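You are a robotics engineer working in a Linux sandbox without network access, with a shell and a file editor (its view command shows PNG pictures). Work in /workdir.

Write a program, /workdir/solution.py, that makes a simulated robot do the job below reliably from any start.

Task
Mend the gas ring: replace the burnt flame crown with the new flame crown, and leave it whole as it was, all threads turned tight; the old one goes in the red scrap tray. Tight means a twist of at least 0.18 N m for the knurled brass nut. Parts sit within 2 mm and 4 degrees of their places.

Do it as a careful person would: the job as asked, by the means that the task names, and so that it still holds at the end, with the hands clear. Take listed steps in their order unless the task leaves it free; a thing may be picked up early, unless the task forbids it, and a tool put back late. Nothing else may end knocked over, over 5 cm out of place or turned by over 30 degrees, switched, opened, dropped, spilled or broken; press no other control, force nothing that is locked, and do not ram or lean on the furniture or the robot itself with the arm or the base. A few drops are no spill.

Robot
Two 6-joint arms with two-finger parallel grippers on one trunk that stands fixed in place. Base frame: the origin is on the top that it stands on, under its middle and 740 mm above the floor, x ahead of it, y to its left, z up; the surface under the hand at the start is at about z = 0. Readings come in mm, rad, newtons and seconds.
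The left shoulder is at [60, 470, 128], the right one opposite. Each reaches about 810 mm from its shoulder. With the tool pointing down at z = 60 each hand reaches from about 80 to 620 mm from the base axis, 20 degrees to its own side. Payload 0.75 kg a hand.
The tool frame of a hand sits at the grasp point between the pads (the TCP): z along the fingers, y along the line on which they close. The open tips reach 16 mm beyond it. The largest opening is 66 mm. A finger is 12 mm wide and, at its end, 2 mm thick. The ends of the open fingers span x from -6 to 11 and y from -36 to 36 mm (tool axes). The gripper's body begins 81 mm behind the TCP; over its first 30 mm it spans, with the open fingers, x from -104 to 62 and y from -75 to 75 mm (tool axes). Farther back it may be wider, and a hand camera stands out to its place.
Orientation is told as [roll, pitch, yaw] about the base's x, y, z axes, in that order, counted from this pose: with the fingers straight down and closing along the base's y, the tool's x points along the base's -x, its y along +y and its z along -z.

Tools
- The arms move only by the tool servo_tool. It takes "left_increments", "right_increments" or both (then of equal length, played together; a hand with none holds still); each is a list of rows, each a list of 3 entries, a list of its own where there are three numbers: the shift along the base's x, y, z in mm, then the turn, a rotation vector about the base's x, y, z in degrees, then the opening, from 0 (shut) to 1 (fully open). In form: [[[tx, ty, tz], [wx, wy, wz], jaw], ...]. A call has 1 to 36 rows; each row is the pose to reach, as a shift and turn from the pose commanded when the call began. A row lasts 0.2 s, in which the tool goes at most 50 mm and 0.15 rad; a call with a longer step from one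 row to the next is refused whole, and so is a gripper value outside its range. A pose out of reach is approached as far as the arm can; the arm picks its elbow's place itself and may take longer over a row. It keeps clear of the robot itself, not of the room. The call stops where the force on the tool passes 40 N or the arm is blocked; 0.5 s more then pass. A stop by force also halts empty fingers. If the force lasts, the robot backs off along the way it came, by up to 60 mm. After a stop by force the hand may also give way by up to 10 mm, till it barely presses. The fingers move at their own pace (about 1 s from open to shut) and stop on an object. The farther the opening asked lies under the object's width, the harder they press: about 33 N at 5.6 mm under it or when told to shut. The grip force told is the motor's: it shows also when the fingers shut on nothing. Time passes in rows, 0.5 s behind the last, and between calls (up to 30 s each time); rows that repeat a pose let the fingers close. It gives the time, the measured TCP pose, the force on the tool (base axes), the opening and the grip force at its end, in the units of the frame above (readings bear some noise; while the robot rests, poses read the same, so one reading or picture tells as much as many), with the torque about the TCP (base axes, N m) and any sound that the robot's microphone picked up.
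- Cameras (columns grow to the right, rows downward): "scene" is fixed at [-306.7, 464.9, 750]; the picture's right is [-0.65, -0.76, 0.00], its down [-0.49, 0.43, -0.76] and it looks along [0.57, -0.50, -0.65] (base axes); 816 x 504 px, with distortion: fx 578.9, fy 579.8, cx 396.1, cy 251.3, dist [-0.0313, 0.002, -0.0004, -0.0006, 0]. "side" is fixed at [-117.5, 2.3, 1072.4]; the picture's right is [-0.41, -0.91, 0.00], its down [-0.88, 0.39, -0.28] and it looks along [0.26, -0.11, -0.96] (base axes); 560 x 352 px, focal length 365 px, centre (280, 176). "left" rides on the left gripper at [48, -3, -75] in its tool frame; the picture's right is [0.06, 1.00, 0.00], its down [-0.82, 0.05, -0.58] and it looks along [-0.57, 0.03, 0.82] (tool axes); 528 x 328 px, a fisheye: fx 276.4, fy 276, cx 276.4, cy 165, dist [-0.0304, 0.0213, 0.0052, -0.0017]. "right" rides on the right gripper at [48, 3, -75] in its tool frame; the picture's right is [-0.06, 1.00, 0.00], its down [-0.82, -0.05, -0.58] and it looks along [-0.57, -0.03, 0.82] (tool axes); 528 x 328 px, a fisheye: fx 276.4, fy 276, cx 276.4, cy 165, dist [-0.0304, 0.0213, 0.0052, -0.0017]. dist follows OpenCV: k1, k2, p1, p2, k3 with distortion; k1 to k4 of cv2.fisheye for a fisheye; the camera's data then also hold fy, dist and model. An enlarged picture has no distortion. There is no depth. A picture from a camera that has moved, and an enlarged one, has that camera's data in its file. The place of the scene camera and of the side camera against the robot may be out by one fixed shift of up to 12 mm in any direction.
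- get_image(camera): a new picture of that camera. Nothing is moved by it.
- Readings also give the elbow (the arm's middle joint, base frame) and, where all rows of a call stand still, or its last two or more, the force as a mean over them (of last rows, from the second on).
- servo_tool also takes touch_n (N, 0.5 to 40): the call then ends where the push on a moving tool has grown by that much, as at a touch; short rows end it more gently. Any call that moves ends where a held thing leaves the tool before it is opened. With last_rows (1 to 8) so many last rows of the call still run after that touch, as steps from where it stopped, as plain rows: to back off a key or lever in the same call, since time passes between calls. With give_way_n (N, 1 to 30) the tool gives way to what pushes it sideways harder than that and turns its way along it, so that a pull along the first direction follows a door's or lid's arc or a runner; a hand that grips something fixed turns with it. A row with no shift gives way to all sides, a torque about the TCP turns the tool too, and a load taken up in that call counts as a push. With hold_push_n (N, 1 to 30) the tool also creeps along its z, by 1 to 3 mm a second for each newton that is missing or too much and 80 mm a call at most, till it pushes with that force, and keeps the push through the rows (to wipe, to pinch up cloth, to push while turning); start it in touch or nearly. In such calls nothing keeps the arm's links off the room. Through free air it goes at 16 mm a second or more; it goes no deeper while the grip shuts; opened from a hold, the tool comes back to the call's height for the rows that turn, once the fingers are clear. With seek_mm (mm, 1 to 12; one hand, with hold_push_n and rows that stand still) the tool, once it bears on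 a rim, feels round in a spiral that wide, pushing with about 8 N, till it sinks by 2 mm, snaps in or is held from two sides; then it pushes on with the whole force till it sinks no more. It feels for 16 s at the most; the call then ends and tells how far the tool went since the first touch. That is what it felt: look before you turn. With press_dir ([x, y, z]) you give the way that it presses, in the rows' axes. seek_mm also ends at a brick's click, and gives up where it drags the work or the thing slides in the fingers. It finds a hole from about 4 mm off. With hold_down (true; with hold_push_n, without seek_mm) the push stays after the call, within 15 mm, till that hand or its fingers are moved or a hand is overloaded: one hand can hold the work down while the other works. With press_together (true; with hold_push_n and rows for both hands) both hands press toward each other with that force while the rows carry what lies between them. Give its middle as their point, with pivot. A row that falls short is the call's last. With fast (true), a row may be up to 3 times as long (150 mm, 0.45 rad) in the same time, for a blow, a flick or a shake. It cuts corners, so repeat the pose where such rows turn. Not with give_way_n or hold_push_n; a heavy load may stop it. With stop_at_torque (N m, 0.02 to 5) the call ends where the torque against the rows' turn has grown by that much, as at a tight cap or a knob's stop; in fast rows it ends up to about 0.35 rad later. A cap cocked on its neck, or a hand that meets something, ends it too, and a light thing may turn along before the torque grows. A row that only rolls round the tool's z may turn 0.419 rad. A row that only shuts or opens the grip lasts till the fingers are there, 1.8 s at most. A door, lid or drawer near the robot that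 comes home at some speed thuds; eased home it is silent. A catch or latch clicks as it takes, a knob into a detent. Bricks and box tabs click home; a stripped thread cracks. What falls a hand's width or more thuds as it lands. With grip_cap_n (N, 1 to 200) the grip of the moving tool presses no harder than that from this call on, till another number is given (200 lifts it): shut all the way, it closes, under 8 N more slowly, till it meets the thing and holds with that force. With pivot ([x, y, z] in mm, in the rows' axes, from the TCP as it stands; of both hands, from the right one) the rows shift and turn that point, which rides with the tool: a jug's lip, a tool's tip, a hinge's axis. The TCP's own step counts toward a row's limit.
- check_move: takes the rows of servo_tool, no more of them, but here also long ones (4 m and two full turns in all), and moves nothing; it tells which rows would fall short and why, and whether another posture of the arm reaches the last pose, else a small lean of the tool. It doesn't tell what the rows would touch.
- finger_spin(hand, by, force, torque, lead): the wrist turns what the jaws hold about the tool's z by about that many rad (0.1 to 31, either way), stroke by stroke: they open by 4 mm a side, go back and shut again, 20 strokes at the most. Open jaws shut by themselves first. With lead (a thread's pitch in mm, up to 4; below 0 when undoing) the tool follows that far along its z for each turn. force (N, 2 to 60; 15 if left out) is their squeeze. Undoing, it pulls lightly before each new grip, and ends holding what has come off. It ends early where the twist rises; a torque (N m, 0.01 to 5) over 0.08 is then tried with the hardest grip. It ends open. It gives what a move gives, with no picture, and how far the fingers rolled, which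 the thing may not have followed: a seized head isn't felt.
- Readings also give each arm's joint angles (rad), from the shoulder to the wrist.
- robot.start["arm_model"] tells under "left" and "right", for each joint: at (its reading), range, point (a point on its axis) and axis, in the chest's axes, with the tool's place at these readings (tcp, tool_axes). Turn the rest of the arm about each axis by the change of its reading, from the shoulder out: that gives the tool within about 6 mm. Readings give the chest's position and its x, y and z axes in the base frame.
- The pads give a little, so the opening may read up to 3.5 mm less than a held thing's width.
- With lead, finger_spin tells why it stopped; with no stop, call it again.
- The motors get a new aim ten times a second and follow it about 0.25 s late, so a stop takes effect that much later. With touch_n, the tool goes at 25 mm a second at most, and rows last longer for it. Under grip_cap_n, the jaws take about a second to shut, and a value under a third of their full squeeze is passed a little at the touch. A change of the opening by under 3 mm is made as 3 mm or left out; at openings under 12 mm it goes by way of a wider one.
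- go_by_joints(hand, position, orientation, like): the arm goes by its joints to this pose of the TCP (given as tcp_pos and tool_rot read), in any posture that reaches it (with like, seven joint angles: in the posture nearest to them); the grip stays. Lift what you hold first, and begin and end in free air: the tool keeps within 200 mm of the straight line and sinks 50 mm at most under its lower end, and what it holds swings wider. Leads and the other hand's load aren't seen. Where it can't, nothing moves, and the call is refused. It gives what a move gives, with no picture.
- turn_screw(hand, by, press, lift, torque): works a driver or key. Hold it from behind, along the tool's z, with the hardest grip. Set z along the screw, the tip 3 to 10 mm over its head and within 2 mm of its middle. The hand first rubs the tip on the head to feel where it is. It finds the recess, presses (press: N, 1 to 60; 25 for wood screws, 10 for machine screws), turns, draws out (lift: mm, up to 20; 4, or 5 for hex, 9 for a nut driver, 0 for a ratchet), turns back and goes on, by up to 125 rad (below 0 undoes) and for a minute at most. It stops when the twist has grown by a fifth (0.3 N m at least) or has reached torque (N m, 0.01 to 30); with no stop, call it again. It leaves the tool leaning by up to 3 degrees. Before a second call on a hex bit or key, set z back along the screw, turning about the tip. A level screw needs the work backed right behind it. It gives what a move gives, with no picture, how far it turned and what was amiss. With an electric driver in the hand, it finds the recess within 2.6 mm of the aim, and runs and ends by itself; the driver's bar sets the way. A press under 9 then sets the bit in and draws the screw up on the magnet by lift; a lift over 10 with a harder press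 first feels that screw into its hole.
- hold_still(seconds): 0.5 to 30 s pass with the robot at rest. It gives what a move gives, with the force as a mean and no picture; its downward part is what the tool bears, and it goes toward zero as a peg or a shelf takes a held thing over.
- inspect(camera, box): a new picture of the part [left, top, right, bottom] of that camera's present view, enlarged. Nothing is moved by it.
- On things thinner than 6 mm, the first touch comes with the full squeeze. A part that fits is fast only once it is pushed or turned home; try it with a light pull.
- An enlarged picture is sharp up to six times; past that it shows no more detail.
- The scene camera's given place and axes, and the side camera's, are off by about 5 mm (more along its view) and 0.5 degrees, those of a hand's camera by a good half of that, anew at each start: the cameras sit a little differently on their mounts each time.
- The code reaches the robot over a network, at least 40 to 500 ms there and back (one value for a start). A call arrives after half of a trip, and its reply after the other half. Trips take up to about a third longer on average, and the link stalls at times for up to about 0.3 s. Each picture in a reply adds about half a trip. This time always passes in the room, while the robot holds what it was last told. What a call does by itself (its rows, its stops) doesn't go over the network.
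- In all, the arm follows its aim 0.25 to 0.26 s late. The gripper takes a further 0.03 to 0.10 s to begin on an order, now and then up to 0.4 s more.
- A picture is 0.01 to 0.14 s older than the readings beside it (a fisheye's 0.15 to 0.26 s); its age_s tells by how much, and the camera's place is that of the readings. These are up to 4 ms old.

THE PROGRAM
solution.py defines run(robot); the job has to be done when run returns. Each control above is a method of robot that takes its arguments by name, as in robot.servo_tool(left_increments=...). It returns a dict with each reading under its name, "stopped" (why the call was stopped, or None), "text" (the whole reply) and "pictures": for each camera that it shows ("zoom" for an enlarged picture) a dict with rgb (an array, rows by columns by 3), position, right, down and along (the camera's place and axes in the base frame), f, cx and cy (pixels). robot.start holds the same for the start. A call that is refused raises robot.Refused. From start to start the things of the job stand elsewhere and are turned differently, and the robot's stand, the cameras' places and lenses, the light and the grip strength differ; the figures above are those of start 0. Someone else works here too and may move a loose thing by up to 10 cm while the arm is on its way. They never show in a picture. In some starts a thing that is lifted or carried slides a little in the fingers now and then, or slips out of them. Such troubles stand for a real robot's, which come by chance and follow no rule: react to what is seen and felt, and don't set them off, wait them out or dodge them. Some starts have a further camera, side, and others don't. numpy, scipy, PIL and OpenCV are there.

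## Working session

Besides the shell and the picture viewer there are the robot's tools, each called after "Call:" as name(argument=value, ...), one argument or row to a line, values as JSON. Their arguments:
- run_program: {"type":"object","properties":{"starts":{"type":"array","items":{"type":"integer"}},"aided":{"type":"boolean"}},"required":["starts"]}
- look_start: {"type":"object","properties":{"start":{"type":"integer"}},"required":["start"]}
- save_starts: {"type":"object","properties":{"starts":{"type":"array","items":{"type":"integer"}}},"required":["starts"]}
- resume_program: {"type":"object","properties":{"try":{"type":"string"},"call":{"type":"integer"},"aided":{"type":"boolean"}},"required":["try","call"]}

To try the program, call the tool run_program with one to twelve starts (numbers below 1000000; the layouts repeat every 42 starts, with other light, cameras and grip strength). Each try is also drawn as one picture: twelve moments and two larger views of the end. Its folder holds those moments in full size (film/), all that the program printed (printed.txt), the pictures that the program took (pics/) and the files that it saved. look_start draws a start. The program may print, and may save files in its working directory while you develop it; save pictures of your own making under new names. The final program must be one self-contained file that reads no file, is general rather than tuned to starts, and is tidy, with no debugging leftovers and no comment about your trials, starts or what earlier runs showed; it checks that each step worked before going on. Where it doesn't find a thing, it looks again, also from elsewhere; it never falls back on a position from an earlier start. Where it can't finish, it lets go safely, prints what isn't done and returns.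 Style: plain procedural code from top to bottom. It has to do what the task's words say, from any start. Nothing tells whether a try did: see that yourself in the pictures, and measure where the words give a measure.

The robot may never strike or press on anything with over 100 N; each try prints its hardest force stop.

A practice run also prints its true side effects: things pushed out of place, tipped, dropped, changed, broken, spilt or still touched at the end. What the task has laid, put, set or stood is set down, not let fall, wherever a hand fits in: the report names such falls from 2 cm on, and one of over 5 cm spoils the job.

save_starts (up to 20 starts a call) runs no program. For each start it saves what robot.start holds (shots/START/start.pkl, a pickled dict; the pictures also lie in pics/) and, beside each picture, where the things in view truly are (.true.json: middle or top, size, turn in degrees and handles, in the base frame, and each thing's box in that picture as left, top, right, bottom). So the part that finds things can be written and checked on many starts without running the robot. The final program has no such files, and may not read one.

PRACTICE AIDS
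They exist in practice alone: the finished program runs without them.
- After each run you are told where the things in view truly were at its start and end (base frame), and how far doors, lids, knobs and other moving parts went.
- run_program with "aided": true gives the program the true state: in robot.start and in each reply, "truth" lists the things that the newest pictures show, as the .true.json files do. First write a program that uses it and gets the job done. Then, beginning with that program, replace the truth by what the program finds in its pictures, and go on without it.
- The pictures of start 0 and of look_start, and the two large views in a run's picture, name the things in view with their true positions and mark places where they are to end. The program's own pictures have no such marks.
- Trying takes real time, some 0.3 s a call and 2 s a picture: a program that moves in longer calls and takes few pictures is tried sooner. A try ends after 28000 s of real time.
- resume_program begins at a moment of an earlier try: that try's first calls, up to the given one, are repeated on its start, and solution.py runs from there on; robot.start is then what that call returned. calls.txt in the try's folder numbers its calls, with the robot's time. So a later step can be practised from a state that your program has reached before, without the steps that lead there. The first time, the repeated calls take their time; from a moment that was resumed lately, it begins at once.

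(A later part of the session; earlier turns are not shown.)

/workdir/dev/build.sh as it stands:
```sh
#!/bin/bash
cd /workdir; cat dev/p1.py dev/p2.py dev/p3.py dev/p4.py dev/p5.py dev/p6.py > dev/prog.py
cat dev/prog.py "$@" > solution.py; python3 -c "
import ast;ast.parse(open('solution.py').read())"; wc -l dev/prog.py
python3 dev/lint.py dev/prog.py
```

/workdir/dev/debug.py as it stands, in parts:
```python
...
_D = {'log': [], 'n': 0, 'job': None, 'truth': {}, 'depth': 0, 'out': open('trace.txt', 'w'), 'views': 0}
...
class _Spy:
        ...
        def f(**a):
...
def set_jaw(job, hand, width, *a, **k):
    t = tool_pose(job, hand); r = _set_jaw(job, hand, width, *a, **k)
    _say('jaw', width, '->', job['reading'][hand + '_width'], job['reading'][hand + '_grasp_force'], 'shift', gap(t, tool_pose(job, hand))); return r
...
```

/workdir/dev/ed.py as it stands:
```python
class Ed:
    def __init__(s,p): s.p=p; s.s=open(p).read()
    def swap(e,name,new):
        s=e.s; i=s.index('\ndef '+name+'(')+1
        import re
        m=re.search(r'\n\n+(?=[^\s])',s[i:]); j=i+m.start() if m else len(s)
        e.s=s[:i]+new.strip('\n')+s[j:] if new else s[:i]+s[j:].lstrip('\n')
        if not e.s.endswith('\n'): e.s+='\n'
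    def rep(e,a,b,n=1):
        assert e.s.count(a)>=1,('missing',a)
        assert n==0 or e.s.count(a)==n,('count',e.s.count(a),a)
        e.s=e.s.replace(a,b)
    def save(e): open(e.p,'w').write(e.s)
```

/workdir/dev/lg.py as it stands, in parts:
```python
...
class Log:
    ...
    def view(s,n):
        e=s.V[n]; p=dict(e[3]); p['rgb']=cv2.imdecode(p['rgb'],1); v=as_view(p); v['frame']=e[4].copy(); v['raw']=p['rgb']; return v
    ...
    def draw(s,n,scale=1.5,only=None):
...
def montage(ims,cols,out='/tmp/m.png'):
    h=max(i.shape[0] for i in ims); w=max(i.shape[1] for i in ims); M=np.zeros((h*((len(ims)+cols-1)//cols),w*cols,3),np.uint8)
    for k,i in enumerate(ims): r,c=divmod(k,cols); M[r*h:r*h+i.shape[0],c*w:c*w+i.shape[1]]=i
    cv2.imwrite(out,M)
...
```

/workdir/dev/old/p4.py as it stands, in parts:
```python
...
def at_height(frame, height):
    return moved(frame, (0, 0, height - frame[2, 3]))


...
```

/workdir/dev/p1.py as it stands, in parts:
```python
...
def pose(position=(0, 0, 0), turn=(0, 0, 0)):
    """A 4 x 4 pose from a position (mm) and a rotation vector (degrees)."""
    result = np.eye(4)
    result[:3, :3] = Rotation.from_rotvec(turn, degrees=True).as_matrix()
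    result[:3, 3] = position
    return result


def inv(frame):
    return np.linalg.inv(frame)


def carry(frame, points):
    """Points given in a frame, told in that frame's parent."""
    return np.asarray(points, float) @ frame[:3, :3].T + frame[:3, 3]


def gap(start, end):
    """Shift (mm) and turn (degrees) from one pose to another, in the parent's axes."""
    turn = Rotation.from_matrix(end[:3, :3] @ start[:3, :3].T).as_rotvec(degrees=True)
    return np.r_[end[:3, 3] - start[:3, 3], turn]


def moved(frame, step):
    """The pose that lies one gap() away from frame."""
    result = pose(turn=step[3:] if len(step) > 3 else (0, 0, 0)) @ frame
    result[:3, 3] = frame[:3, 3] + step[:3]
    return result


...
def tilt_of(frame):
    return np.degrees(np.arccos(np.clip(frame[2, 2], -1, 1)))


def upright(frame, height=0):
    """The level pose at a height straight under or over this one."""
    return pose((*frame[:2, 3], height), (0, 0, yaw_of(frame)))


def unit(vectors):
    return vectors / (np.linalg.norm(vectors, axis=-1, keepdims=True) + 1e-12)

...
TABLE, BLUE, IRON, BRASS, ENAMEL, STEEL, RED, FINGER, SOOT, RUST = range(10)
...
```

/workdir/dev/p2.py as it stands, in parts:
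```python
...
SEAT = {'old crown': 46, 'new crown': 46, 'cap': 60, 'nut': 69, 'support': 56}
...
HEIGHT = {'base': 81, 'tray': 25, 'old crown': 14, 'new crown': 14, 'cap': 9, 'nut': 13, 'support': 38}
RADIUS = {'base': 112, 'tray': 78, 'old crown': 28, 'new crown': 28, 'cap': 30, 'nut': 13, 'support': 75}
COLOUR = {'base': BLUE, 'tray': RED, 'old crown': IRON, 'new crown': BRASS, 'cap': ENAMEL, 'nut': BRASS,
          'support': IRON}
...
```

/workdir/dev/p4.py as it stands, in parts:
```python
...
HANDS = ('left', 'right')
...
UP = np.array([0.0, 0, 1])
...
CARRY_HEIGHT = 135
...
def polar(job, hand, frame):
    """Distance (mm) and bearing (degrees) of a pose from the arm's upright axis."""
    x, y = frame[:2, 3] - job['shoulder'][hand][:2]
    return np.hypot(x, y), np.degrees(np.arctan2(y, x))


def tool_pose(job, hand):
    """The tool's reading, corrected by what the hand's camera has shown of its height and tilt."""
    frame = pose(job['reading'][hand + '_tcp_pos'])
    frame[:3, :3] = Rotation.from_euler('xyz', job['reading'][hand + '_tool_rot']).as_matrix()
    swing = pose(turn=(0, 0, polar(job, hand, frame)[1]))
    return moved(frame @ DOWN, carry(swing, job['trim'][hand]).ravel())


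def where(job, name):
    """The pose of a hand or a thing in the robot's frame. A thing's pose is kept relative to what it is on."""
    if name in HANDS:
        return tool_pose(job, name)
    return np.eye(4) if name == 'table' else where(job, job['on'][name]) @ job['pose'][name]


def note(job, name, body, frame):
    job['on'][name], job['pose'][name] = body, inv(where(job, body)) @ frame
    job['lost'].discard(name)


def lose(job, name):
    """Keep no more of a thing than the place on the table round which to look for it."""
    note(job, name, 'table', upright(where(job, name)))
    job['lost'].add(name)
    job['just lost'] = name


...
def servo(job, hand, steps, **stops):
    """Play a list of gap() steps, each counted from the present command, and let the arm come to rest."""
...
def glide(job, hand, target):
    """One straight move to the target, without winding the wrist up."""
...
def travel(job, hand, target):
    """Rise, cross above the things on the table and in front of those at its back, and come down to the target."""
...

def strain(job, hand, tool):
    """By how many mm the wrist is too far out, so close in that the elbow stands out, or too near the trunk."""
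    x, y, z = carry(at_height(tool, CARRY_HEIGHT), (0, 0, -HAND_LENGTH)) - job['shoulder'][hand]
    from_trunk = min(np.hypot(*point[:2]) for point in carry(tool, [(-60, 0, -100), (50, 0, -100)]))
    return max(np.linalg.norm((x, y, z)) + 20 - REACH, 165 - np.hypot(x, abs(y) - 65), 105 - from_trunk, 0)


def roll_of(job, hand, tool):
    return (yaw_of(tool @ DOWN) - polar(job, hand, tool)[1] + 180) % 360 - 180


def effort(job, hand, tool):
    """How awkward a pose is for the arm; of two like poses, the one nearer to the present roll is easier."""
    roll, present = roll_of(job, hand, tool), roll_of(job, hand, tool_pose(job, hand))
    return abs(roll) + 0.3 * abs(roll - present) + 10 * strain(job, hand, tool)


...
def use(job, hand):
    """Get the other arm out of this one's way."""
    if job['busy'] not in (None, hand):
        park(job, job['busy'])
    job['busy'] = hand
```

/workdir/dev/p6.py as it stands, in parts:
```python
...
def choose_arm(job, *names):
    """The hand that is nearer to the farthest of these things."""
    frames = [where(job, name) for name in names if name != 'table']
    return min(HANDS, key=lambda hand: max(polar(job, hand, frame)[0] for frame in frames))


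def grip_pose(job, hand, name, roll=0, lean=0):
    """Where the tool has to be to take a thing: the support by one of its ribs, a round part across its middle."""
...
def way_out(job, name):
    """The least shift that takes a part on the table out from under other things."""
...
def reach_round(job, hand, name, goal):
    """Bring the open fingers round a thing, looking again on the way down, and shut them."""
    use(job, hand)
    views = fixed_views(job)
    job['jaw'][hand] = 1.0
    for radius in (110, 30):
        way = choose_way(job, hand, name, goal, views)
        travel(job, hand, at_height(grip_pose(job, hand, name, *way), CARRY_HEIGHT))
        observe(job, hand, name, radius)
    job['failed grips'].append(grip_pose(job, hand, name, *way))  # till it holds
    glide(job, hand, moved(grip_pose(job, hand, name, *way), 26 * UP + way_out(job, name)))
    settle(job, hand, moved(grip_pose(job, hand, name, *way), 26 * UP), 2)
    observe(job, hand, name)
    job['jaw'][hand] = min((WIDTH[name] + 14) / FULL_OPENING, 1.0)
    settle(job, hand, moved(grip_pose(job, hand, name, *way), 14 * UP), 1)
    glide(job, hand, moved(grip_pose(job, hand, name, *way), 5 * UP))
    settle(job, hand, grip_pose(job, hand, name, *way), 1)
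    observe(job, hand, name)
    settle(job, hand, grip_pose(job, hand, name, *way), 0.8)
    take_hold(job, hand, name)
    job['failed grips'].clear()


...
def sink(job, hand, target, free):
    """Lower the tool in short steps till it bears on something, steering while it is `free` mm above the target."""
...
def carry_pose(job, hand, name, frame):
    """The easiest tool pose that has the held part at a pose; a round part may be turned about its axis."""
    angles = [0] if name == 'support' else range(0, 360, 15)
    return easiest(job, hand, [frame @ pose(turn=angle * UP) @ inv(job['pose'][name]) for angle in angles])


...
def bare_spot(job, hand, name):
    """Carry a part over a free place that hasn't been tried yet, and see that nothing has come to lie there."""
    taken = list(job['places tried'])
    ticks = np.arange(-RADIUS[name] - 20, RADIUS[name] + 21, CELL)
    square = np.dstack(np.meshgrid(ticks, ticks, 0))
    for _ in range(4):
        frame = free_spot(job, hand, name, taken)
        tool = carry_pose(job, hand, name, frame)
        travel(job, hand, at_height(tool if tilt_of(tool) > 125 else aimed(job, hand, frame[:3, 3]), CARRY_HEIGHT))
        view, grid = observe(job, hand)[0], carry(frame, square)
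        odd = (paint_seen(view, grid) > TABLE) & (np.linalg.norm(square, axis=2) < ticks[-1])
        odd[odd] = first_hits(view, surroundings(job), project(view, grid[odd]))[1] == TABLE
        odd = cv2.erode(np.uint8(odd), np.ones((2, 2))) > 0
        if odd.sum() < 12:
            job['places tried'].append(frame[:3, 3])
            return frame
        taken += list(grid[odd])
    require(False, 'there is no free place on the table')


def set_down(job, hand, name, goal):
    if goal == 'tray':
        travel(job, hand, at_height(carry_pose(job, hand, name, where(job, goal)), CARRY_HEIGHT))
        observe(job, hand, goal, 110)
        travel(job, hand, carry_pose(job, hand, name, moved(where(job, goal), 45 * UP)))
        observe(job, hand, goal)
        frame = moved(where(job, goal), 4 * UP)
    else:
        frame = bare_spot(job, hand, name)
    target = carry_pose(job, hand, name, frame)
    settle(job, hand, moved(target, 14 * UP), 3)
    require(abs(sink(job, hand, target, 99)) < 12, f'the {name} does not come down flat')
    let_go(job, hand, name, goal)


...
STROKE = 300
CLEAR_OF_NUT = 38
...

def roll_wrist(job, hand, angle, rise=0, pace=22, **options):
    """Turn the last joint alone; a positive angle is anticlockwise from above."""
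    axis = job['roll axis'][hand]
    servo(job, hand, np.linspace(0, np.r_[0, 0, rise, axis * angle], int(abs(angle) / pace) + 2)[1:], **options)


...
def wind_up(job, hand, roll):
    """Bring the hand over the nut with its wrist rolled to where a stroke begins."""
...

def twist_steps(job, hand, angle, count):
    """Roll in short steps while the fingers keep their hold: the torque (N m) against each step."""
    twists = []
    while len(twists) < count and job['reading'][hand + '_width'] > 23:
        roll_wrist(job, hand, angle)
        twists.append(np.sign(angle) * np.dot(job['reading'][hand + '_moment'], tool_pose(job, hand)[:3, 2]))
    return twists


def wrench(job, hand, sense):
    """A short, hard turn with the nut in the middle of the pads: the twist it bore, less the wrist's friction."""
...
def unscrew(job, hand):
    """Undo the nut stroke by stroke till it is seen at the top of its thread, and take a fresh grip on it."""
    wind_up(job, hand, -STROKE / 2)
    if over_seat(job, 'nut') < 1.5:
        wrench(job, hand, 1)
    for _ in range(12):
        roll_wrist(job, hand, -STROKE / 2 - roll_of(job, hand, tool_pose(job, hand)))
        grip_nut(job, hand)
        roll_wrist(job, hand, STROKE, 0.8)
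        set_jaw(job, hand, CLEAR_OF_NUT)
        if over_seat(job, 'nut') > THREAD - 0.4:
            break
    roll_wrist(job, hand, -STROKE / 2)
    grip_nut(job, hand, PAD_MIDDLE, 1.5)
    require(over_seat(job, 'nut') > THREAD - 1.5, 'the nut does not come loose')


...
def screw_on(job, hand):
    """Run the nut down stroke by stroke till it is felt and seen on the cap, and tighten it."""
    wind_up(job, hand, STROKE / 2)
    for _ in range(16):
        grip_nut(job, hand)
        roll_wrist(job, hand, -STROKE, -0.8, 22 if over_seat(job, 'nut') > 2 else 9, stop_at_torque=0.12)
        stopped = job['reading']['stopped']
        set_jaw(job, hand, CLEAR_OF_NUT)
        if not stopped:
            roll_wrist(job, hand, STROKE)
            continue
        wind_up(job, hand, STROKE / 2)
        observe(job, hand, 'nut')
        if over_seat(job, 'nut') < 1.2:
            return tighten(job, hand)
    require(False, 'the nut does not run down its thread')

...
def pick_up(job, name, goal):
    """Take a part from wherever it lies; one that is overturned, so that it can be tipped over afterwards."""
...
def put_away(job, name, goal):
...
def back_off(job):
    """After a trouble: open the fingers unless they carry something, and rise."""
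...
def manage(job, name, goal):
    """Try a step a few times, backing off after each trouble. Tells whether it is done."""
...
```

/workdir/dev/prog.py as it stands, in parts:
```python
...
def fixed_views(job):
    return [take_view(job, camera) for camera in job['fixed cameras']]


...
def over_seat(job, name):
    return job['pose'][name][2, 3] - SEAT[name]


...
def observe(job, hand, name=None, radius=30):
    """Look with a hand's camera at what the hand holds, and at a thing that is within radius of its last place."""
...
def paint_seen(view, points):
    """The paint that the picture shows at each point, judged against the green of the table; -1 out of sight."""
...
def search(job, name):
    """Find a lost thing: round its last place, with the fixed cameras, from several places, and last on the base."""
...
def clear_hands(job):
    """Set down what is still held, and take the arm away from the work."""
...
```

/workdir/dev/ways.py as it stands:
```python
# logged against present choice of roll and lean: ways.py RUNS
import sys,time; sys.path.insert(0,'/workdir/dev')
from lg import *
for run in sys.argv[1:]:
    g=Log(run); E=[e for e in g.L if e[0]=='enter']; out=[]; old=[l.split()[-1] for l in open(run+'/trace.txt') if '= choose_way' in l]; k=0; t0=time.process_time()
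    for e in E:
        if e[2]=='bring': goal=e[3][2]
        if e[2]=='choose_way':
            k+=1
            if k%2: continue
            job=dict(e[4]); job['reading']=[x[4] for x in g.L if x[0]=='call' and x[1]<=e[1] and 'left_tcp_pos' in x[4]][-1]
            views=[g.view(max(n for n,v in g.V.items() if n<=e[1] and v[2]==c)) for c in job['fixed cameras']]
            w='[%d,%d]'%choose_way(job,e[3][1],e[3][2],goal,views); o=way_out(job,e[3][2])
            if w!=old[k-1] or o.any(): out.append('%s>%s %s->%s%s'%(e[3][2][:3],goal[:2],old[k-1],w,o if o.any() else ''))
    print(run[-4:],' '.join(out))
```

View /tmp/m.png

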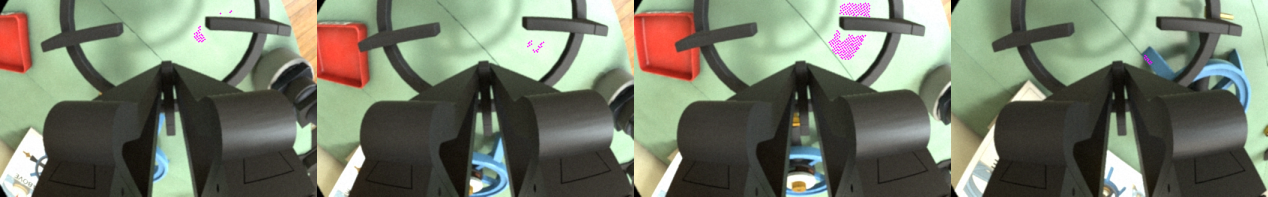

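```bash
cd /workdir; export OPENBLAS_NUM_THREADS=1; python3 - <<'E'
import sys; sys.path.insert(0,'dev')
from ed import Ed
e=Ed('dev/p6.py')
if 'def stroke(' not in e.s:
    e.rep("odd = (paint_seen(view, grid) > TABLE) & (","odd = np.isin(paint_seen(view, grid), list(COLOUR.values())) & (")
    e.swap('roll_wrist','''
def roll_wrist(job, hand, angle, shift=(0, 0, 0), pace=22, **stops):
    """Turn the last joint alone; a positive angle is anticlockwise from above."""
    axis = job['roll axis'][hand]
    servo(job, hand, np.linspace(0, np.r_[shift, axis * angle], int(abs(angle) / pace) + 2)[1:], **stops)
''')
    e.rep('''def twist_steps(''','''def stroke(job, hand, sense, shift, pace=22, **stops):
    """Give the gripped nut one long turn and let go. Returns the shift that keeps the next stroke from drifting."""
    before = tool_pose(job, hand)
    roll_wrist(job, hand, sense * STROKE, shift, pace, **stops)
    drift, stopped = gap(before, tool_pose(job, hand))[:3], job['reading']['stopped']
    set_jaw(job, hand, CLEAR_OF_NUT)
    return shift - drift * [0.5, 0.5, 0], stopped


def twist_steps(''')
    e.rep('''"""Give the gripped nut one long turn and let go. Returns the shift that keeps the next stroke from drifting."""''',
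          '''"""One long turn of the gripped nut. Returns a shift against its drift for the next, and whether it stopped."""''')
    e.rep('''        wrench(job, hand, 1)
    for _ in range(12):''','''        wrench(job, hand, 1)
    shift = 0.8 * UP
    for _ in range(12):''')
    e.rep('''        roll_wrist(job, hand, STROKE, 0.8)
        set_jaw(job, hand, CLEAR_OF_NUT)
''','''        shift, _ = stroke(job, hand, 1, shift)
''')
    e.rep('''    wind_up(job, hand, STROKE / 2)
    for _ in range(16):''','''    wind_up(job, hand, STROKE / 2)
    shift = -0.8 * UP
    for _ in range(16):''')
    e.rep('''        roll_wrist(job, hand, -STROKE, -0.8, 22 if over_seat(job, 'nut') > 2 else 9, stop_at_torque=0.12)
        stopped = job['reading']['stopped']
        set_jaw(job, hand, CLEAR_OF_NUT)
''','''        shift, stopped = stroke(job, hand, -1, shift, 22 if over_seat(job, 'nut') > 2 else 9, stop_at_torque=0.12)
''')
    e.rep("            roll_wrist(job, hand, STROKE)\n","            roll_wrist(job, hand, STROKE, shift * [-1, -1, 0])\n")
    e.rep("        roll_wrist(job, hand, -STROKE / 2 - roll_of(job, hand, tool_pose(job, hand)))\n","        roll_wrist(job, hand, -STROKE / 2 - roll_of(job, hand, tool_pose(job, hand)), shift * [-1, -1, 0])\n")
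    e.save()
E
cat > dev/rim.py <<'E'

def _t(name):
    t = _D['truth'].get(name); b = _D['truth']['ring']
    stud = np.array(b[0]) - 40.3 * np.array([np.cos(np.radians(b[2])), np.sin(np.radians(b[2]))])
    return 'r %.0f z %.0f tilt %s ring %s' % (np.hypot(*(t[0] - stud)), t[1][0], t[3], b[0])
def script(job):
    import builtins
    say = builtins.print
    manage(job, 'support', 'table')
    rng = np.random.default_rng(int(abs(where(job, 'base')[0, 3]) * 1000))
    hand = choose_arm(job, 'base'); real_arm, real_way = choose_arm, choose_way
    for name, r in (('new crown', 108), ('new crown', 92), ('support', 135)):
        base = where(job, 'base')
        sides = [a for a in (90, 180, 270)]
        def score(a):
            p = carry(base @ pose(turn=a * UP), (200, 0, 0))
            return max(p[0] - 330, 0) + max(230 - np.hypot(*p[:2]), 0) + (name != 'support') * max(130 - np.linalg.norm(p - where(job, 'support')[:3, 3]), 0)
        a = min(sides, key=score); out = unit(carry(base @ pose(turn=a * UP), (1, 0, 0)) - base[:3, 3])
        far, near = (moved(base, d * out) for d in (RADIUS[name] + 110, r))
        hand = min(HANDS, key=lambda h: max(polar(job, h, f)[0] for f in (far, near, where(job, name))))
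        globals()['choose_arm'] = lambda *a: hand
        if name != 'support': globals()['choose_way'] = lambda *a: min([(q, l) for q in (-90, 90) for l in (-30,)], key=lambda w: effort(job, hand, grip_pose(job, hand, name, *w)))
        pick_up(job, name, 'table'); globals().update(choose_arm=real_arm, choose_way=real_way)
        tools = [far @ pose(turn=k * UP) @ inv(job['pose'][name]) for k in range(0, 360, 90 if name == 'support' else 5)]
        tool = max(tools, key=lambda t: (t[:3, 3] - 100 * t[:3, 2]) @ out - 3 * max(abs(roll_of(job, hand, t)) - 155, 0))
        travel(job, hand, moved(tool, 14 * UP)); sink(job, hand, tool, 99); servo(job, hand, [np.r_[4 * UP, 0, 0, 0]])
        glide(job, hand, moved(tool_pose(job, hand), gap(far, near)[:3]))
        note(job, name, 'table', upright(where(job, name))); set_jaw(job, hand, 66)
        if name != 'support': glide(job, hand, moved(tool_pose(job, hand), 35 * out + 30 * UP))
        back_off(job); use(job, None); fixed_views(job); n = _D['n']; was = _t(name); lose(job, name); job['places tried'] = []
        for k in range(4):
            try:
                search(job, name); pick_up(job, name, 'base'); put_away(job, name, 'table'); observe(job, job['busy'], name); break
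            except RuntimeError as x: say(x); back_off(job)
        fixed_views(job); say(n, name, was, '->', _t(name), _D['n'] - n)
E
dev/build.sh dev/debug.py dev/rim.py
```

```text
1301 dev/prog.py
unused: ['run'] long lines: []
```

Call:
run_program(
  starts=[1024,1027,1029],
  aided=true,
)

```text
start 1024: the program ran to its end; ended at 523 s after 448 calls; force stops 0; side effects: none; picture: runs/054_start1024/film.png
truly, at the start (base frame, mm): cast iron gas ring middle [282.0, -27.0, 41.0], turned -135.0 degrees; new flame crown middle [491.0, 395.0, 7.0], turned -104.0 degrees; enamel burner cap middle [310.0, 2.0, 65.0], turned -135.0 degrees; pan support middle [310.0, 2.0, 75.0], turned -135.0 degrees; knurled brass nut middle [310.0, 2.0, 76.0], turned -135.0 degrees; burnt flame crown middle [310.0, 2.0, 53.0], turned -135.0 degrees; scrap top [226.0, -339.0, 4.0], turned -59.0 degrees; red scrap tray middle [226.0, -339.0, 13.0], turned -59.0 degrees; leaflet middle [603.0, -74.0, 133.0], turned -91.0 degrees
truly, at the end (base frame, mm): cast iron gas ring middle [283.0, -28.0, 41.0], turned -136.0 degrees; new flame crown middle [153.0, 76.0, 7.0], turned 20.0 degrees; enamel burner cap middle [312.0, 0.0, 65.0], turned -136.0 degrees; pan support middle [252.0, 205.0, 19.0], turned -134.0 degrees; knurled brass nut middle [312.0, 0.0, 76.0], turned -136.0 degrees; burnt flame crown middle [312.0, 0.0, 53.0], turned -136.0 degrees; scrap top [226.0, -339.0, 4.0], turned -59.0 degrees; red scrap tray middle [226.0, -339.0, 13.0], turned -59.0 degrees; leaflet middle [603.0, -74.0, 133.0], turned -91.0 degrees; short mould end middle [360.0, 582.0, 35.0], turned 0.0 degrees; draining block middle [360.0, 610.0, 10.0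], turned -90.0 degrees
122 new crown r 111 z 0 tilt 0 ring [282.0, -27.0] -> r 180 z 0 tilt 0 ring [282.0, -27.0] 62
the new crown is not where it was
238 new crown r 97 z 0 tilt 0 ring [282.0, -27.0] -> r 179 z 0 tilt 0 ring [282.0, -27.0] 84
371 support r 153 z -2 tilt 6 ring [283.0, -28.0] -> r 214 z 0 tilt 0 ring [283.0, -28.0] 77
calls 448 cpu 27

start 1027: the program ran to its end; ended at 529 s after 459 calls; force stops 0; side effects: none; picture: runs/054_start1027/film.png
truly, at the start (base frame, mm): cast iron gas ring middle [313.0, -99.0, 41.0], turned -119.0 degrees; new flame crown middle [275.0, 178.0, 7.0], turned 151.0 degrees; enamel burner cap middle [333.0, -64.0, 65.0], turned -119.0 degrees; pan support middle [333.0, -64.0, 75.0], turned -119.0 degrees; knurled brass nut middle [333.0, -64.0, 76.0], turned -119.0 degrees; burnt flame crown middle [333.0, -64.0, 53.0], turned -119.0 degrees; scrap top [295.0, -396.0, 4.0], turned -60.0 degrees; red scrap tray middle [295.0, -396.0, 13.0], turned -60.0 degrees; leaflet middle [586.0, -155.0, 133.0], turned -88.0 degrees
truly, at the end (base frame, mm): cast iron gas ring middle [314.0, -100.0, 41.0], turned -119.0 degrees; new flame crown middle [254.0, -18.0, 7.0], turned 177.0 degrees; enamel burner cap middle [333.0, -65.0, 65.0], turned -119.0 degrees; pan support middle [123.0, -181.0, 19.0], turned -118.0 degrees; knurled brass nut middle [333.0, -65.0, 76.0], turned -119.0 degrees; burnt flame crown middle [333.0, -65.0, 53.0], turned -119.0 degrees; scrap top [295.0, -396.0, 4.0], turned -60.0 degrees; red scrap tray middle [295.0, -396.0, 13.0], turned -60.0 degrees; short mould end middle [360.0, 532.0, 35.0], turned 0.0 degrees; short mould end middle [360.0, 588.0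, 35.0], turned 0.0 degrees; draining block middle [360.0, 560.0, 10.0], turned -90.0 degrees; leaflet middle [586.0, -155.0, 133.0], turned -88.0 degrees
121 new crown r 112 z 0 tilt 0 ring [313.0, -99.0] -> r 198 z 0 tilt 0 ring [313.0, -99.0] 67
the new crown is not where it was
the new crown is not where it was
the new crown is not where it was
the new crown is not where it was
257 new crown r 98 z 0 tilt 0 ring [313.0, -99.0] -> r 98 z 0 tilt 0 ring [313.0, -99.0] 77
388 support r 156 z 0 tilt 6 ring [314.0, -100.0] -> r 240 z 0 tilt 0 ring [314.0, -100.0] 71
calls 459 cpu 35

start 1029: the program ran to its end; ended at 349 s after 235 calls; force stops 0; side effects: none; picture: runs/054_start1029/film.png
truly, at the start (base frame, mm): cast iron gas ring middle [242.0, 49.0, 41.0], turned -137.0 degrees; new flame crown middle [329.0, 287.0, 7.0], turned 32.0 degrees; enamel burner cap middle [272.0, 77.0, 65.0], turned -137.0 degrees; pan support middle [272.0, 77.0, 75.0], turned -137.0 degrees; knurled brass nut middle [272.0, 77.0, 76.0], turned -137.0 degrees; burnt flame crown middle [272.0, 77.0, 53.0], turned -137.0 degrees; scrap top [338.0, -421.0, 4.0], turned -67.0 degrees; leaflet middle [529.0, -63.0, 133.0], turned -88.0 degrees; red scrap tray middle [338.0, -421.0, 13.0], turned -67.0 degrees
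truly, at the end (base frame, mm): cast iron gas ring middle [242.0, 49.0, 41.0], turned -137.0 degrees; new flame crown middle [324.0, 254.0, 7.0], turned -54.0 degrees; enamel burner cap middle [272.0, 77.0, 65.0], turned -137.0 degrees; pan support middle [97.0, 211.0, 19.0], turned -136.0 degrees; knurled brass nut middle [272.0, 77.0, 76.0], turned -137.0 degrees; burnt flame crown middle [272.0, 77.0, 53.0], turned -137.0 degrees; scrap top [338.0, -421.0, 4.0], turned -67.0 degrees; red scrap tray middle [338.0, -421.0, 13.0], turned -67.0 degrees; short mould end middle [360.0, 582.0, 35.0], turned 0.0 degrees; draining block middle [360.0, 610.0, 10.0], turned -90.0 degrees; leaflet middle [529.0, -63.0, 133.0], turned -88.0 degrees; short mould end middle [360.0, 638.0, 35.0], turned 0.0 degrees
131 new crown r 121 z 0 tilt 0 ring [242.0, 49.0] -> r 183 z 0 tilt 0 ring [242.0, 49.0] 74
RuntimeError: the new crown slipped out of the fingers
calls 235 cpu 16
```

```bash
cd /workdir; export OPENBLAS_NUM_THREADS=1; awk '$1>=257 && $1<=296' runs/054_start1027/trace.txt | grep -v "TRUE\|settle\|jaw" | awk '!/ fit /{print; next} {q=($3=="+new")?$6:$5; if (q>0.4 && c++<6) print}' | tr -s ' ' | cut -c1-90 | head -24; python3 - <<'E'
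import sys; sys.path.insert(0,'dev')
from lg import *
g=Log('runs/054_start1027'); ns=[n for n,v in g.V.items() if v[2] in HANDS and 'dist' in v[3] and n>257][:6]; print(ns)
montage([g.draw(n,0.8) for n in ns],3)
E
```

```text
 257 spot_near new crown new crown ..
 259 observe right
 261 fit +new crown q 0.69 n 238 at [243.95 -13.21 -2.3 ] yaw 26.1 moved [-2.49 0.66 -2.3 
 261 fit +new crown q 0.69 n 238 at [243.96 -13.16 -2.39] yaw 26.1 moved [ 0.52 0.7 -2.39 
 261 fit +new crown q 0.68 n 239 at [243.96 -13.17 -2.37] yaw 26.1 moved [-0.48 0.7 -2.37 
 261 fit +new crown q 0.73 n 236 at [243.84 -13.43 -1.81] yaw 26.1 moved [ 0.4 4.44 -12.81
 261 fit +new crown q 0.70 n 227 at [243.71 -14.04 -0.6 ] yaw 26.8 moved [ -0.74 4.83 -11.
 261 fit +new crown q 0.69 n 232 at [243.77 -13.86 -0.95] yaw 26.1 moved [ 0.33 8.01 -22.9
 261 observe right new crown
 263 trim [ 1.15 -1.57 0.87]
 263 reach_round right new crown base
 265 choose_way right new crown base [,]
 265 = choose_way [-90,40]
 268 observe right new crown 110
 270 back_off 
 276 spot_near new crown new crown ..
 279 observe right
 281 observe right new crown
 283 trim [ 0.39 -1.39 1.03]
 283 reach_round right new crown base
 285 choose_way right new crown base [,]
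 285 = choose_way [-90,40]
 287 observe right new crown 110
 289 back_off 
[260, 262, 269, 280, 282, 288]
```

View /tmp/m.png

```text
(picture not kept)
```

```bash
cd /workdir; export OPENBLAS_NUM_THREADS=1; python3 - <<'E'
import sys; sys.path.insert(0,'dev')
from ed import Ed
e=Ed('dev/p4.py')
if 'def hover(' not in e.s:
    e.rep('''def strain(''','''def hover(tool):
    """The pose drawn back along the fingers to carrying height, so that the camera keeps its place in view."""
    return tool @ pose((CARRY_HEIGHT - tool[2, 3]) / tool[2, 2] * UP)


def strain(''')
    e.save()
    e=Ed('dev/p6.py')
    e.rep("    glide(job, hand, moved(grip_pose(job, hand, name, *way), 26 * UP + way_out(job, name)))\n","")
    e.rep("travel(job, hand, at_height(grip_pose(job, hand, name, *way), CARRY_HEIGHT))","travel(job, hand, hover(grip_pose(job, hand, name, *way)))")
    e.rep("travel(job, hand, at_height(carry_pose(job, hand, name, where(job, goal)), CARRY_HEIGHT))","travel(job, hand, hover(carry_pose(job, hand, name, where(job, goal))))")
    e.save()
    e=Ed('dev/p4.py')
    e.rep("+ 10 * strain(job, hand, tool)","+ 10 * max(strain(job, hand, frame) for frame in (tool, hover(tool)))")
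    e.save()
E
dev/build.sh dev/debug.py dev/rim.py; mkdir -p dev/old/v55; cp dev/p?.py dev/old/v55/; python3 dev/ways.py runs/052* runs/049_start21[0-3] runs/042_start1[78]* > /tmp/a.txt 2>&1 & python3 dev/ways.py runs/049_start21[4-9] runs/049_start22* > /tmp/b.txt 2>&1; wait; cat /tmp/a.txt /tmp/b.txt | grep -o "^....\|[a-z]*>.. \[[-0-9]*,[-0-9]*\]->\[[-0-9]*,[-0-9]*\]" | grep -v ",0\]->\[[-0-9]*,0\]" | tr '\n' ' ' | cut -c1-900
```

```text
1305 dev/prog.py
unused: ['run'] long lines: []
1036 old>tr [0,0]->[0,20] 1038 new>ba [0,0]->[-75,20] 1041 1042 t210 new>ba [0,0]->[-90,10] t211 new>ba [0,30]->[30,0] t212 t213 Trac   Fi             Fi           KeyE t214 t215 t216 t217 t218 t219 t220 new>ba [0,0]->[0,10] t221 
```

```bash
cd /workdir; sed -i 's|(CARRY_HEIGHT - tool\[2, 3\]) / tool\[2, 2\] \* UP|(CARRY_HEIGHT - tool[2, 3]) / min(tool[2, 2], -0.5) * UP|' dev/p4.py; grep -c "min(tool\[2, 2\], -0.5)" dev/p4.py; cat > /tmp/res.py <<'E'

def script(job):
    for n in ('old crown', 'nut', 'support'): del job['on'][n], job['pose'][n]
    job['on']['new crown'], job['pose']['new crown'] = 'base', pose(46 * UP)
    job['lost'] = {'base', 'tray', 'nut', 'support'}
    job['on']['support'], job['pose']['support'] = 'table', pose((224, -302, 0), (0, 0, -40)); job['lost'].discard('support')
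    try: job['robot'].get_image(camera='side')
    except Exception: job['fixed cameras'] = ['scene']
    print(manage(job, 'nut', 'base'), manage(job, 'support', 'base')); clear_hands(job)
E
dev/build.sh dev/debug.py /tmp/res.py dev/shim.py
```

```text
1
1305 dev/prog.py
unused: ['run'] long lines: []
```

Call:
resume_program(
  try="051_start1042",
  call=592,
  aided=true,
)

```text
start 1042: the program ran to its end; ended at 1696 s after 797 calls; force stops 8, the hardest at 64 N; side effects: none; picture: runs/055_start1042/film.png
truly, at the start (base frame, mm): cast iron gas ring middle [233.0, -114.0, 41.0], turned -39.0 degrees; new flame crown middle [233.0, 158.0, 7.0], turned -14.0 degrees; enamel burner cap middle [201.0, -89.0, 65.0], turned -39.0 degrees; pan support middle [201.0, -89.0, 75.0], turned -39.0 degrees; knurled brass nut middle [201.0, -89.0, 76.0], turned -39.0 degrees; burnt flame crown middle [201.0, -89.0, 53.0], turned -39.0 degrees; scrap top [385.0, -408.0, 4.0], turned -112.0 degrees; red scrap tray middle [385.0, -408.0, 13.0], turned -112.0 degrees; leaflet middle [616.0, 108.0, 133.0], turned -87.0 degrees
truly, at the end (base frame, mm): cast iron gas ring middle [232.0, -108.0, 41.0], turned -40.0 degrees; new flame crown middle [202.0, -83.0, 53.0], turned -25.0 degrees; enamel burner cap middle [201.0, -82.0, 64.0], turned -58.0 degrees; pan support middle [202.0, -82.0, 75.0], turned -40.0 degrees; knurled brass nut middle [201.0, -83.0, 75.0], turned 129.0 degrees; burnt flame crown middle [385.0, -409.0, 11.0], turned -97.0 degrees; scrap top [385.0, -408.0, 4.0], turned -112.0 degrees; red scrap tray middle [385.0, -408.0, 13.0], turned -112.0 degrees; short mould end middle [360.0, 582.0, 35.0], turned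 0.0 degrees; draining block middle [360.0, 610.0, 10.0], turned -90.0 degrees; short mould end middle [360.0, 638.0, 35.0], turned 0.0 degrees
Bringing the nut to the base: the nut seems to lie under the ring, out of reach.
Bringing the nut to the base: the nut does not go into its seat.
Bringing the nut to the base: the nut does not go into its seat.
Bringing the nut to the base: the nut does not go into its seat.
True True
calls 797 cpu 43
```

```bash
cd /workdir; f=runs/055_start1042/trace.txt; grep -c STOPPED $f; grep "= choose_way\|TROUBLE\|= sink\|put_on" $f | tr -s ' ' | cut -c1-60 | tr '\n' ';' | cut -c1-900; echo; n=$(grep "= sink" $f | head -1 | awk '{print $1}'); awk -v n=$n '$1>=n-12 && $1<=n+3' $f | grep "TRUE nut\|fit nut\|settle\|sink\|trim" | tr -s ' ' | cut -c1-130 | tail -14; grep "TRUE nut" $f | tr -s ' ' | awk 'NR<5' | cut -c1-80
```

```text
1
 41 TROUBLE the nut seems to lie under the ring, out of reac; 54 = choose_way [0,20]; 57 = choose_way [0,20]; 92 put_on right nut; 117 = sink 5.23; 132 = sink 5.50; 153 = sink 4.82; 183 = sink 4.93; 197 = sink 4.76; 200 TROUBLE the nut does not go into its seat; 204 put_on right nut; 228 = sink 4.96; 253 = sink 5.03; 277 = sink 5.57; 305 = sink 6.52; 331 = sink 5.24; 334 TROUBLE the nut does not go into its seat; 338 put_on right nut; 374 = sink 5.02; 399 = sink 5.38; 414 = sink 5.24; 447 = sink 6.84; 479 = sink 4.64; 482 TROUBLE the nut does not go into its seat; 486 put_on right nut; 522 = sink 5.43; 549 = sink 0.45; 729 = choose_way [90,0]; 735 = choose_way [90,0]; 760 put_on right support; 779 = sink -0.07;

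 110 TRUE nut ([203.0, -82.0], [81.0, 95.0], 138.0, 1)
 111 TRUE nut ([202.0, -81.0], [83.0, 97.0], 138.0, 0)
 111 settle [198.4 -76.8 103.9] 0.4 calls 5 left [ 0.29 -0.26 0.07 -0.01 0.57 -0.33] F [ 0.5 2.5 -1.1]
 111 sink right [198.4 -76.8 94.9] 4
 112 TRUE nut ([202.0, -80.0], [83.0, 96.0], 138.0, 1)
 113 TRUE nut ([203.0, -82.0], [82.0, 95.0], 137.0, 1)
 114 TRUE nut ([203.0, -81.0], [81.0, 94.0], 138.0, 1)
 115 TRUE nut ([203.0, -81.0], [80.0, 94.0], 137.0, 1)
 116 TRUE nut ([203.0, -81.0], [80.0, 93.0], 137.0, 1)
 117 TRUE nut ([202.0, -81.0], [80.0, 93.0], 137.0, 1)
 117 = sink 5.23
 119 fit nut q 0.90 n 82 at [200.38 -72.76 80.34] yaw -5.6 moved [ 0. -0.01 0.03 -0.2 0.05 -0.21]
 119 trim [0.18 3.94 0.93]
 120 TRUE nut ([201.0, -85.0], [81.0, 95.0], 137.0, 1)
 0 TRUE nut ([153.0, -171.0], [0.0, 13.0], 151.0, 0)
 81 TRUE nut ([151.0, -169.0], [0.0, 13.0], 150.0, 0)
 85 TRUE nut ([153.0, -170.0], [0.0, 15.0], 145.0, 3)
 86 TRUE nut ([148.0, -184.0], [4.0, 19.0], 145.0, 3)
```

```bash
cd /workdir; export OPENBLAS_NUM_THREADS=1; f=runs/055_start1042/trace.txt; grep STOPPED $f | cut -c1-110; awk '$1<=41' $f | grep "fit +nut" | sort -k5 -r | head -1 | tr -s ' ' | cut -c1-70; python3 - <<'E'
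import sys; sys.path.insert(0,'dev')
from lg import *
g=Log('runs/055_start1042')
for n in [f[3][1] for f in g.F if f[2]=='nut' and f[1]>92][3:24:4]:
    fn=[f for f in g.F if n in f[3] and f[2]=='nut'][-1][5]; fb=[f for f in g.F if n in f[3] and f[2]=='+base'][-1][5]; T=g.V[n][6]
    d=carry(fn[0],6.5*UP)-carry(fb[0],81*UP)
    print(n,'seen',d.round(1),'true',np.subtract(T['nut'][0],(201.8,-82.5)).round(1),np.mean(T['nut'][1])-81,'q %.2f %.2f'%(fn[1],fb[1]))
ns=[f[3][1] for f in g.F if f[2]=='nut' and f[1]>92]
montage([cv2.resize(g.draw(n,1),(400,400)) for n in (ns[0],ns[3],ns[4])],3)
E
```

```text
 635    STOPPED servo_tool stopped in row 8 (right hand): the torque grew by the amount asked; the commanded p
 41 fit +nut q 0.77 n 58 at [ 175.15 -169.27 -3.57] yaw 0.2 moved [-4.
106 seen [ 1.5 -0.5 11.5] true [1.2 0.5] 11.0 q 0.86 0.80
134 seen [0.5 0.9 6.1] true [1.2 2.5] 5.5 q 0.88 0.81
159 seen [-1.7  0.9 20.8] true [-1.8  2.5] 20.5 q 0.93 0.78
194 seen [-0.  -0.4 10.5] true [0.2 0.5] 10.0 q 0.86 0.81
214 seen [-0.1 -1.3 18.4] true [ 0.2 -0.5] 18.0 q 0.90 0.80
244 seen [ 1.5 -0.4  9.9] true [1.2 0.5] 9.5 q 0.88 0.80
```

View /tmp/m.png

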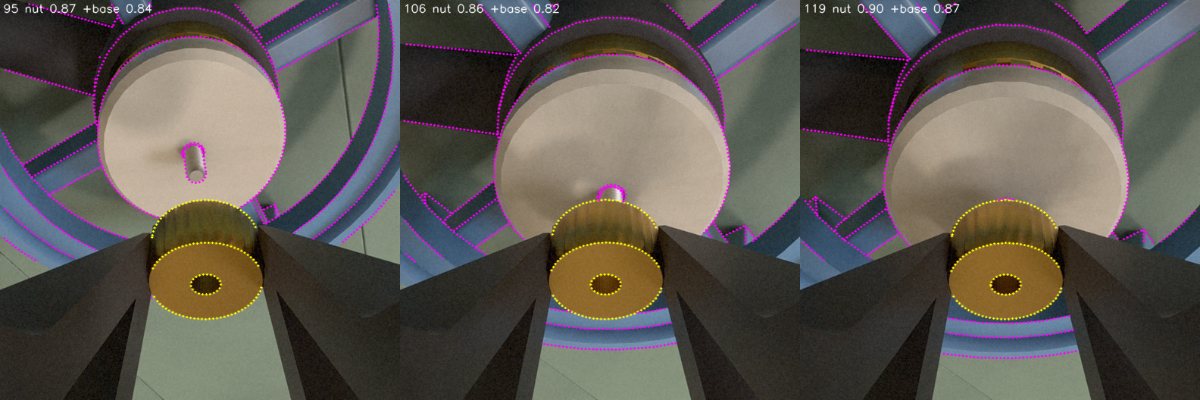

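```bash
cd /workdir; export OPENBLAS_NUM_THREADS=1; cat > dev/holdbias.py <<'E'
# true minus seen place of a held part against the stud, along / across the camera's level line of sight: holdbias.py RUNS
import sys; sys.path.insert(0,'/workdir/dev')
from lg import *
R={}; tries={}
for run in sys.argv[1:]:
    g=Log(run); per={}; cur=None
    for e in g.L:
        if e[0]=='enter' and e[2] in ('put_on','set_down','lift'): cur=e[3][2] if e[2]=='put_on' else None; cur and tries.setdefault(cur,[]).append(0)
        if e[0]=='enter' and e[2]=='sink' and cur: tries[cur][-1]+=1
    last={}
    for f in g.F:
        if len(f[3])==2: last[f[3][1],f[2]]=f
    for (n,name),f in last.items():
        if name in SEAT and (n,'+base') in last and f[7]['on'].get(name) in HANDS:
            b=last[n,'+base'][5][0]; T=g.V[n][6]
            if name not in T or 'ring' not in T: continue
            a=np.radians(T['ring'][2]); stud=np.array(T['ring'][0])-40.3*np.array([np.cos(a),np.sin(a)])
            seen=carry(f[5][0],HEIGHT[name]/2*UP)-carry(b,81*UP)
            if seen[2]>22 or tilt_of(b)>2: continue
            d=np.r_[T[name][0]-stud,np.mean(T[name][1])-81]-seen; u=unit((f[5][0][:3,3]-g.V[n][4][:3,3])[:2])
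            per.setdefault(name,[]).append((d[:2]@u,u[0]*d[1]-u[1]*d[0],d[2]))
    for k,v in per.items(): R.setdefault(k,[]).append(np.median(v,0))
for k,v in R.items(): print(k,len(v),'mean',np.mean(v,0),'sd',np.std(v,0),'landings needed',np.bincount(tries[k]))
E
python3 dev/holdbias.py runs/052* runs/049* runs/042* runs/041* runs/039*
```

```text
new crown 51 mean [-0.2   0.01  0.28] sd [0.4  0.36 0.14] landings needed [ 0 50  1]
cap 49 mean [ 0.14  0.02 -0.22] sd [0.38 0.41 0.15] landings needed [ 2 46  3]
nut 49 mean [ 0.1  -0.   -0.25] sd [0.36 0.42 0.24] landings needed [ 0 45  4]
support 49 mean [-0.04  0.02 -0.17] sd [0.43 0.44 0.12] landings needed [ 1 59]
```

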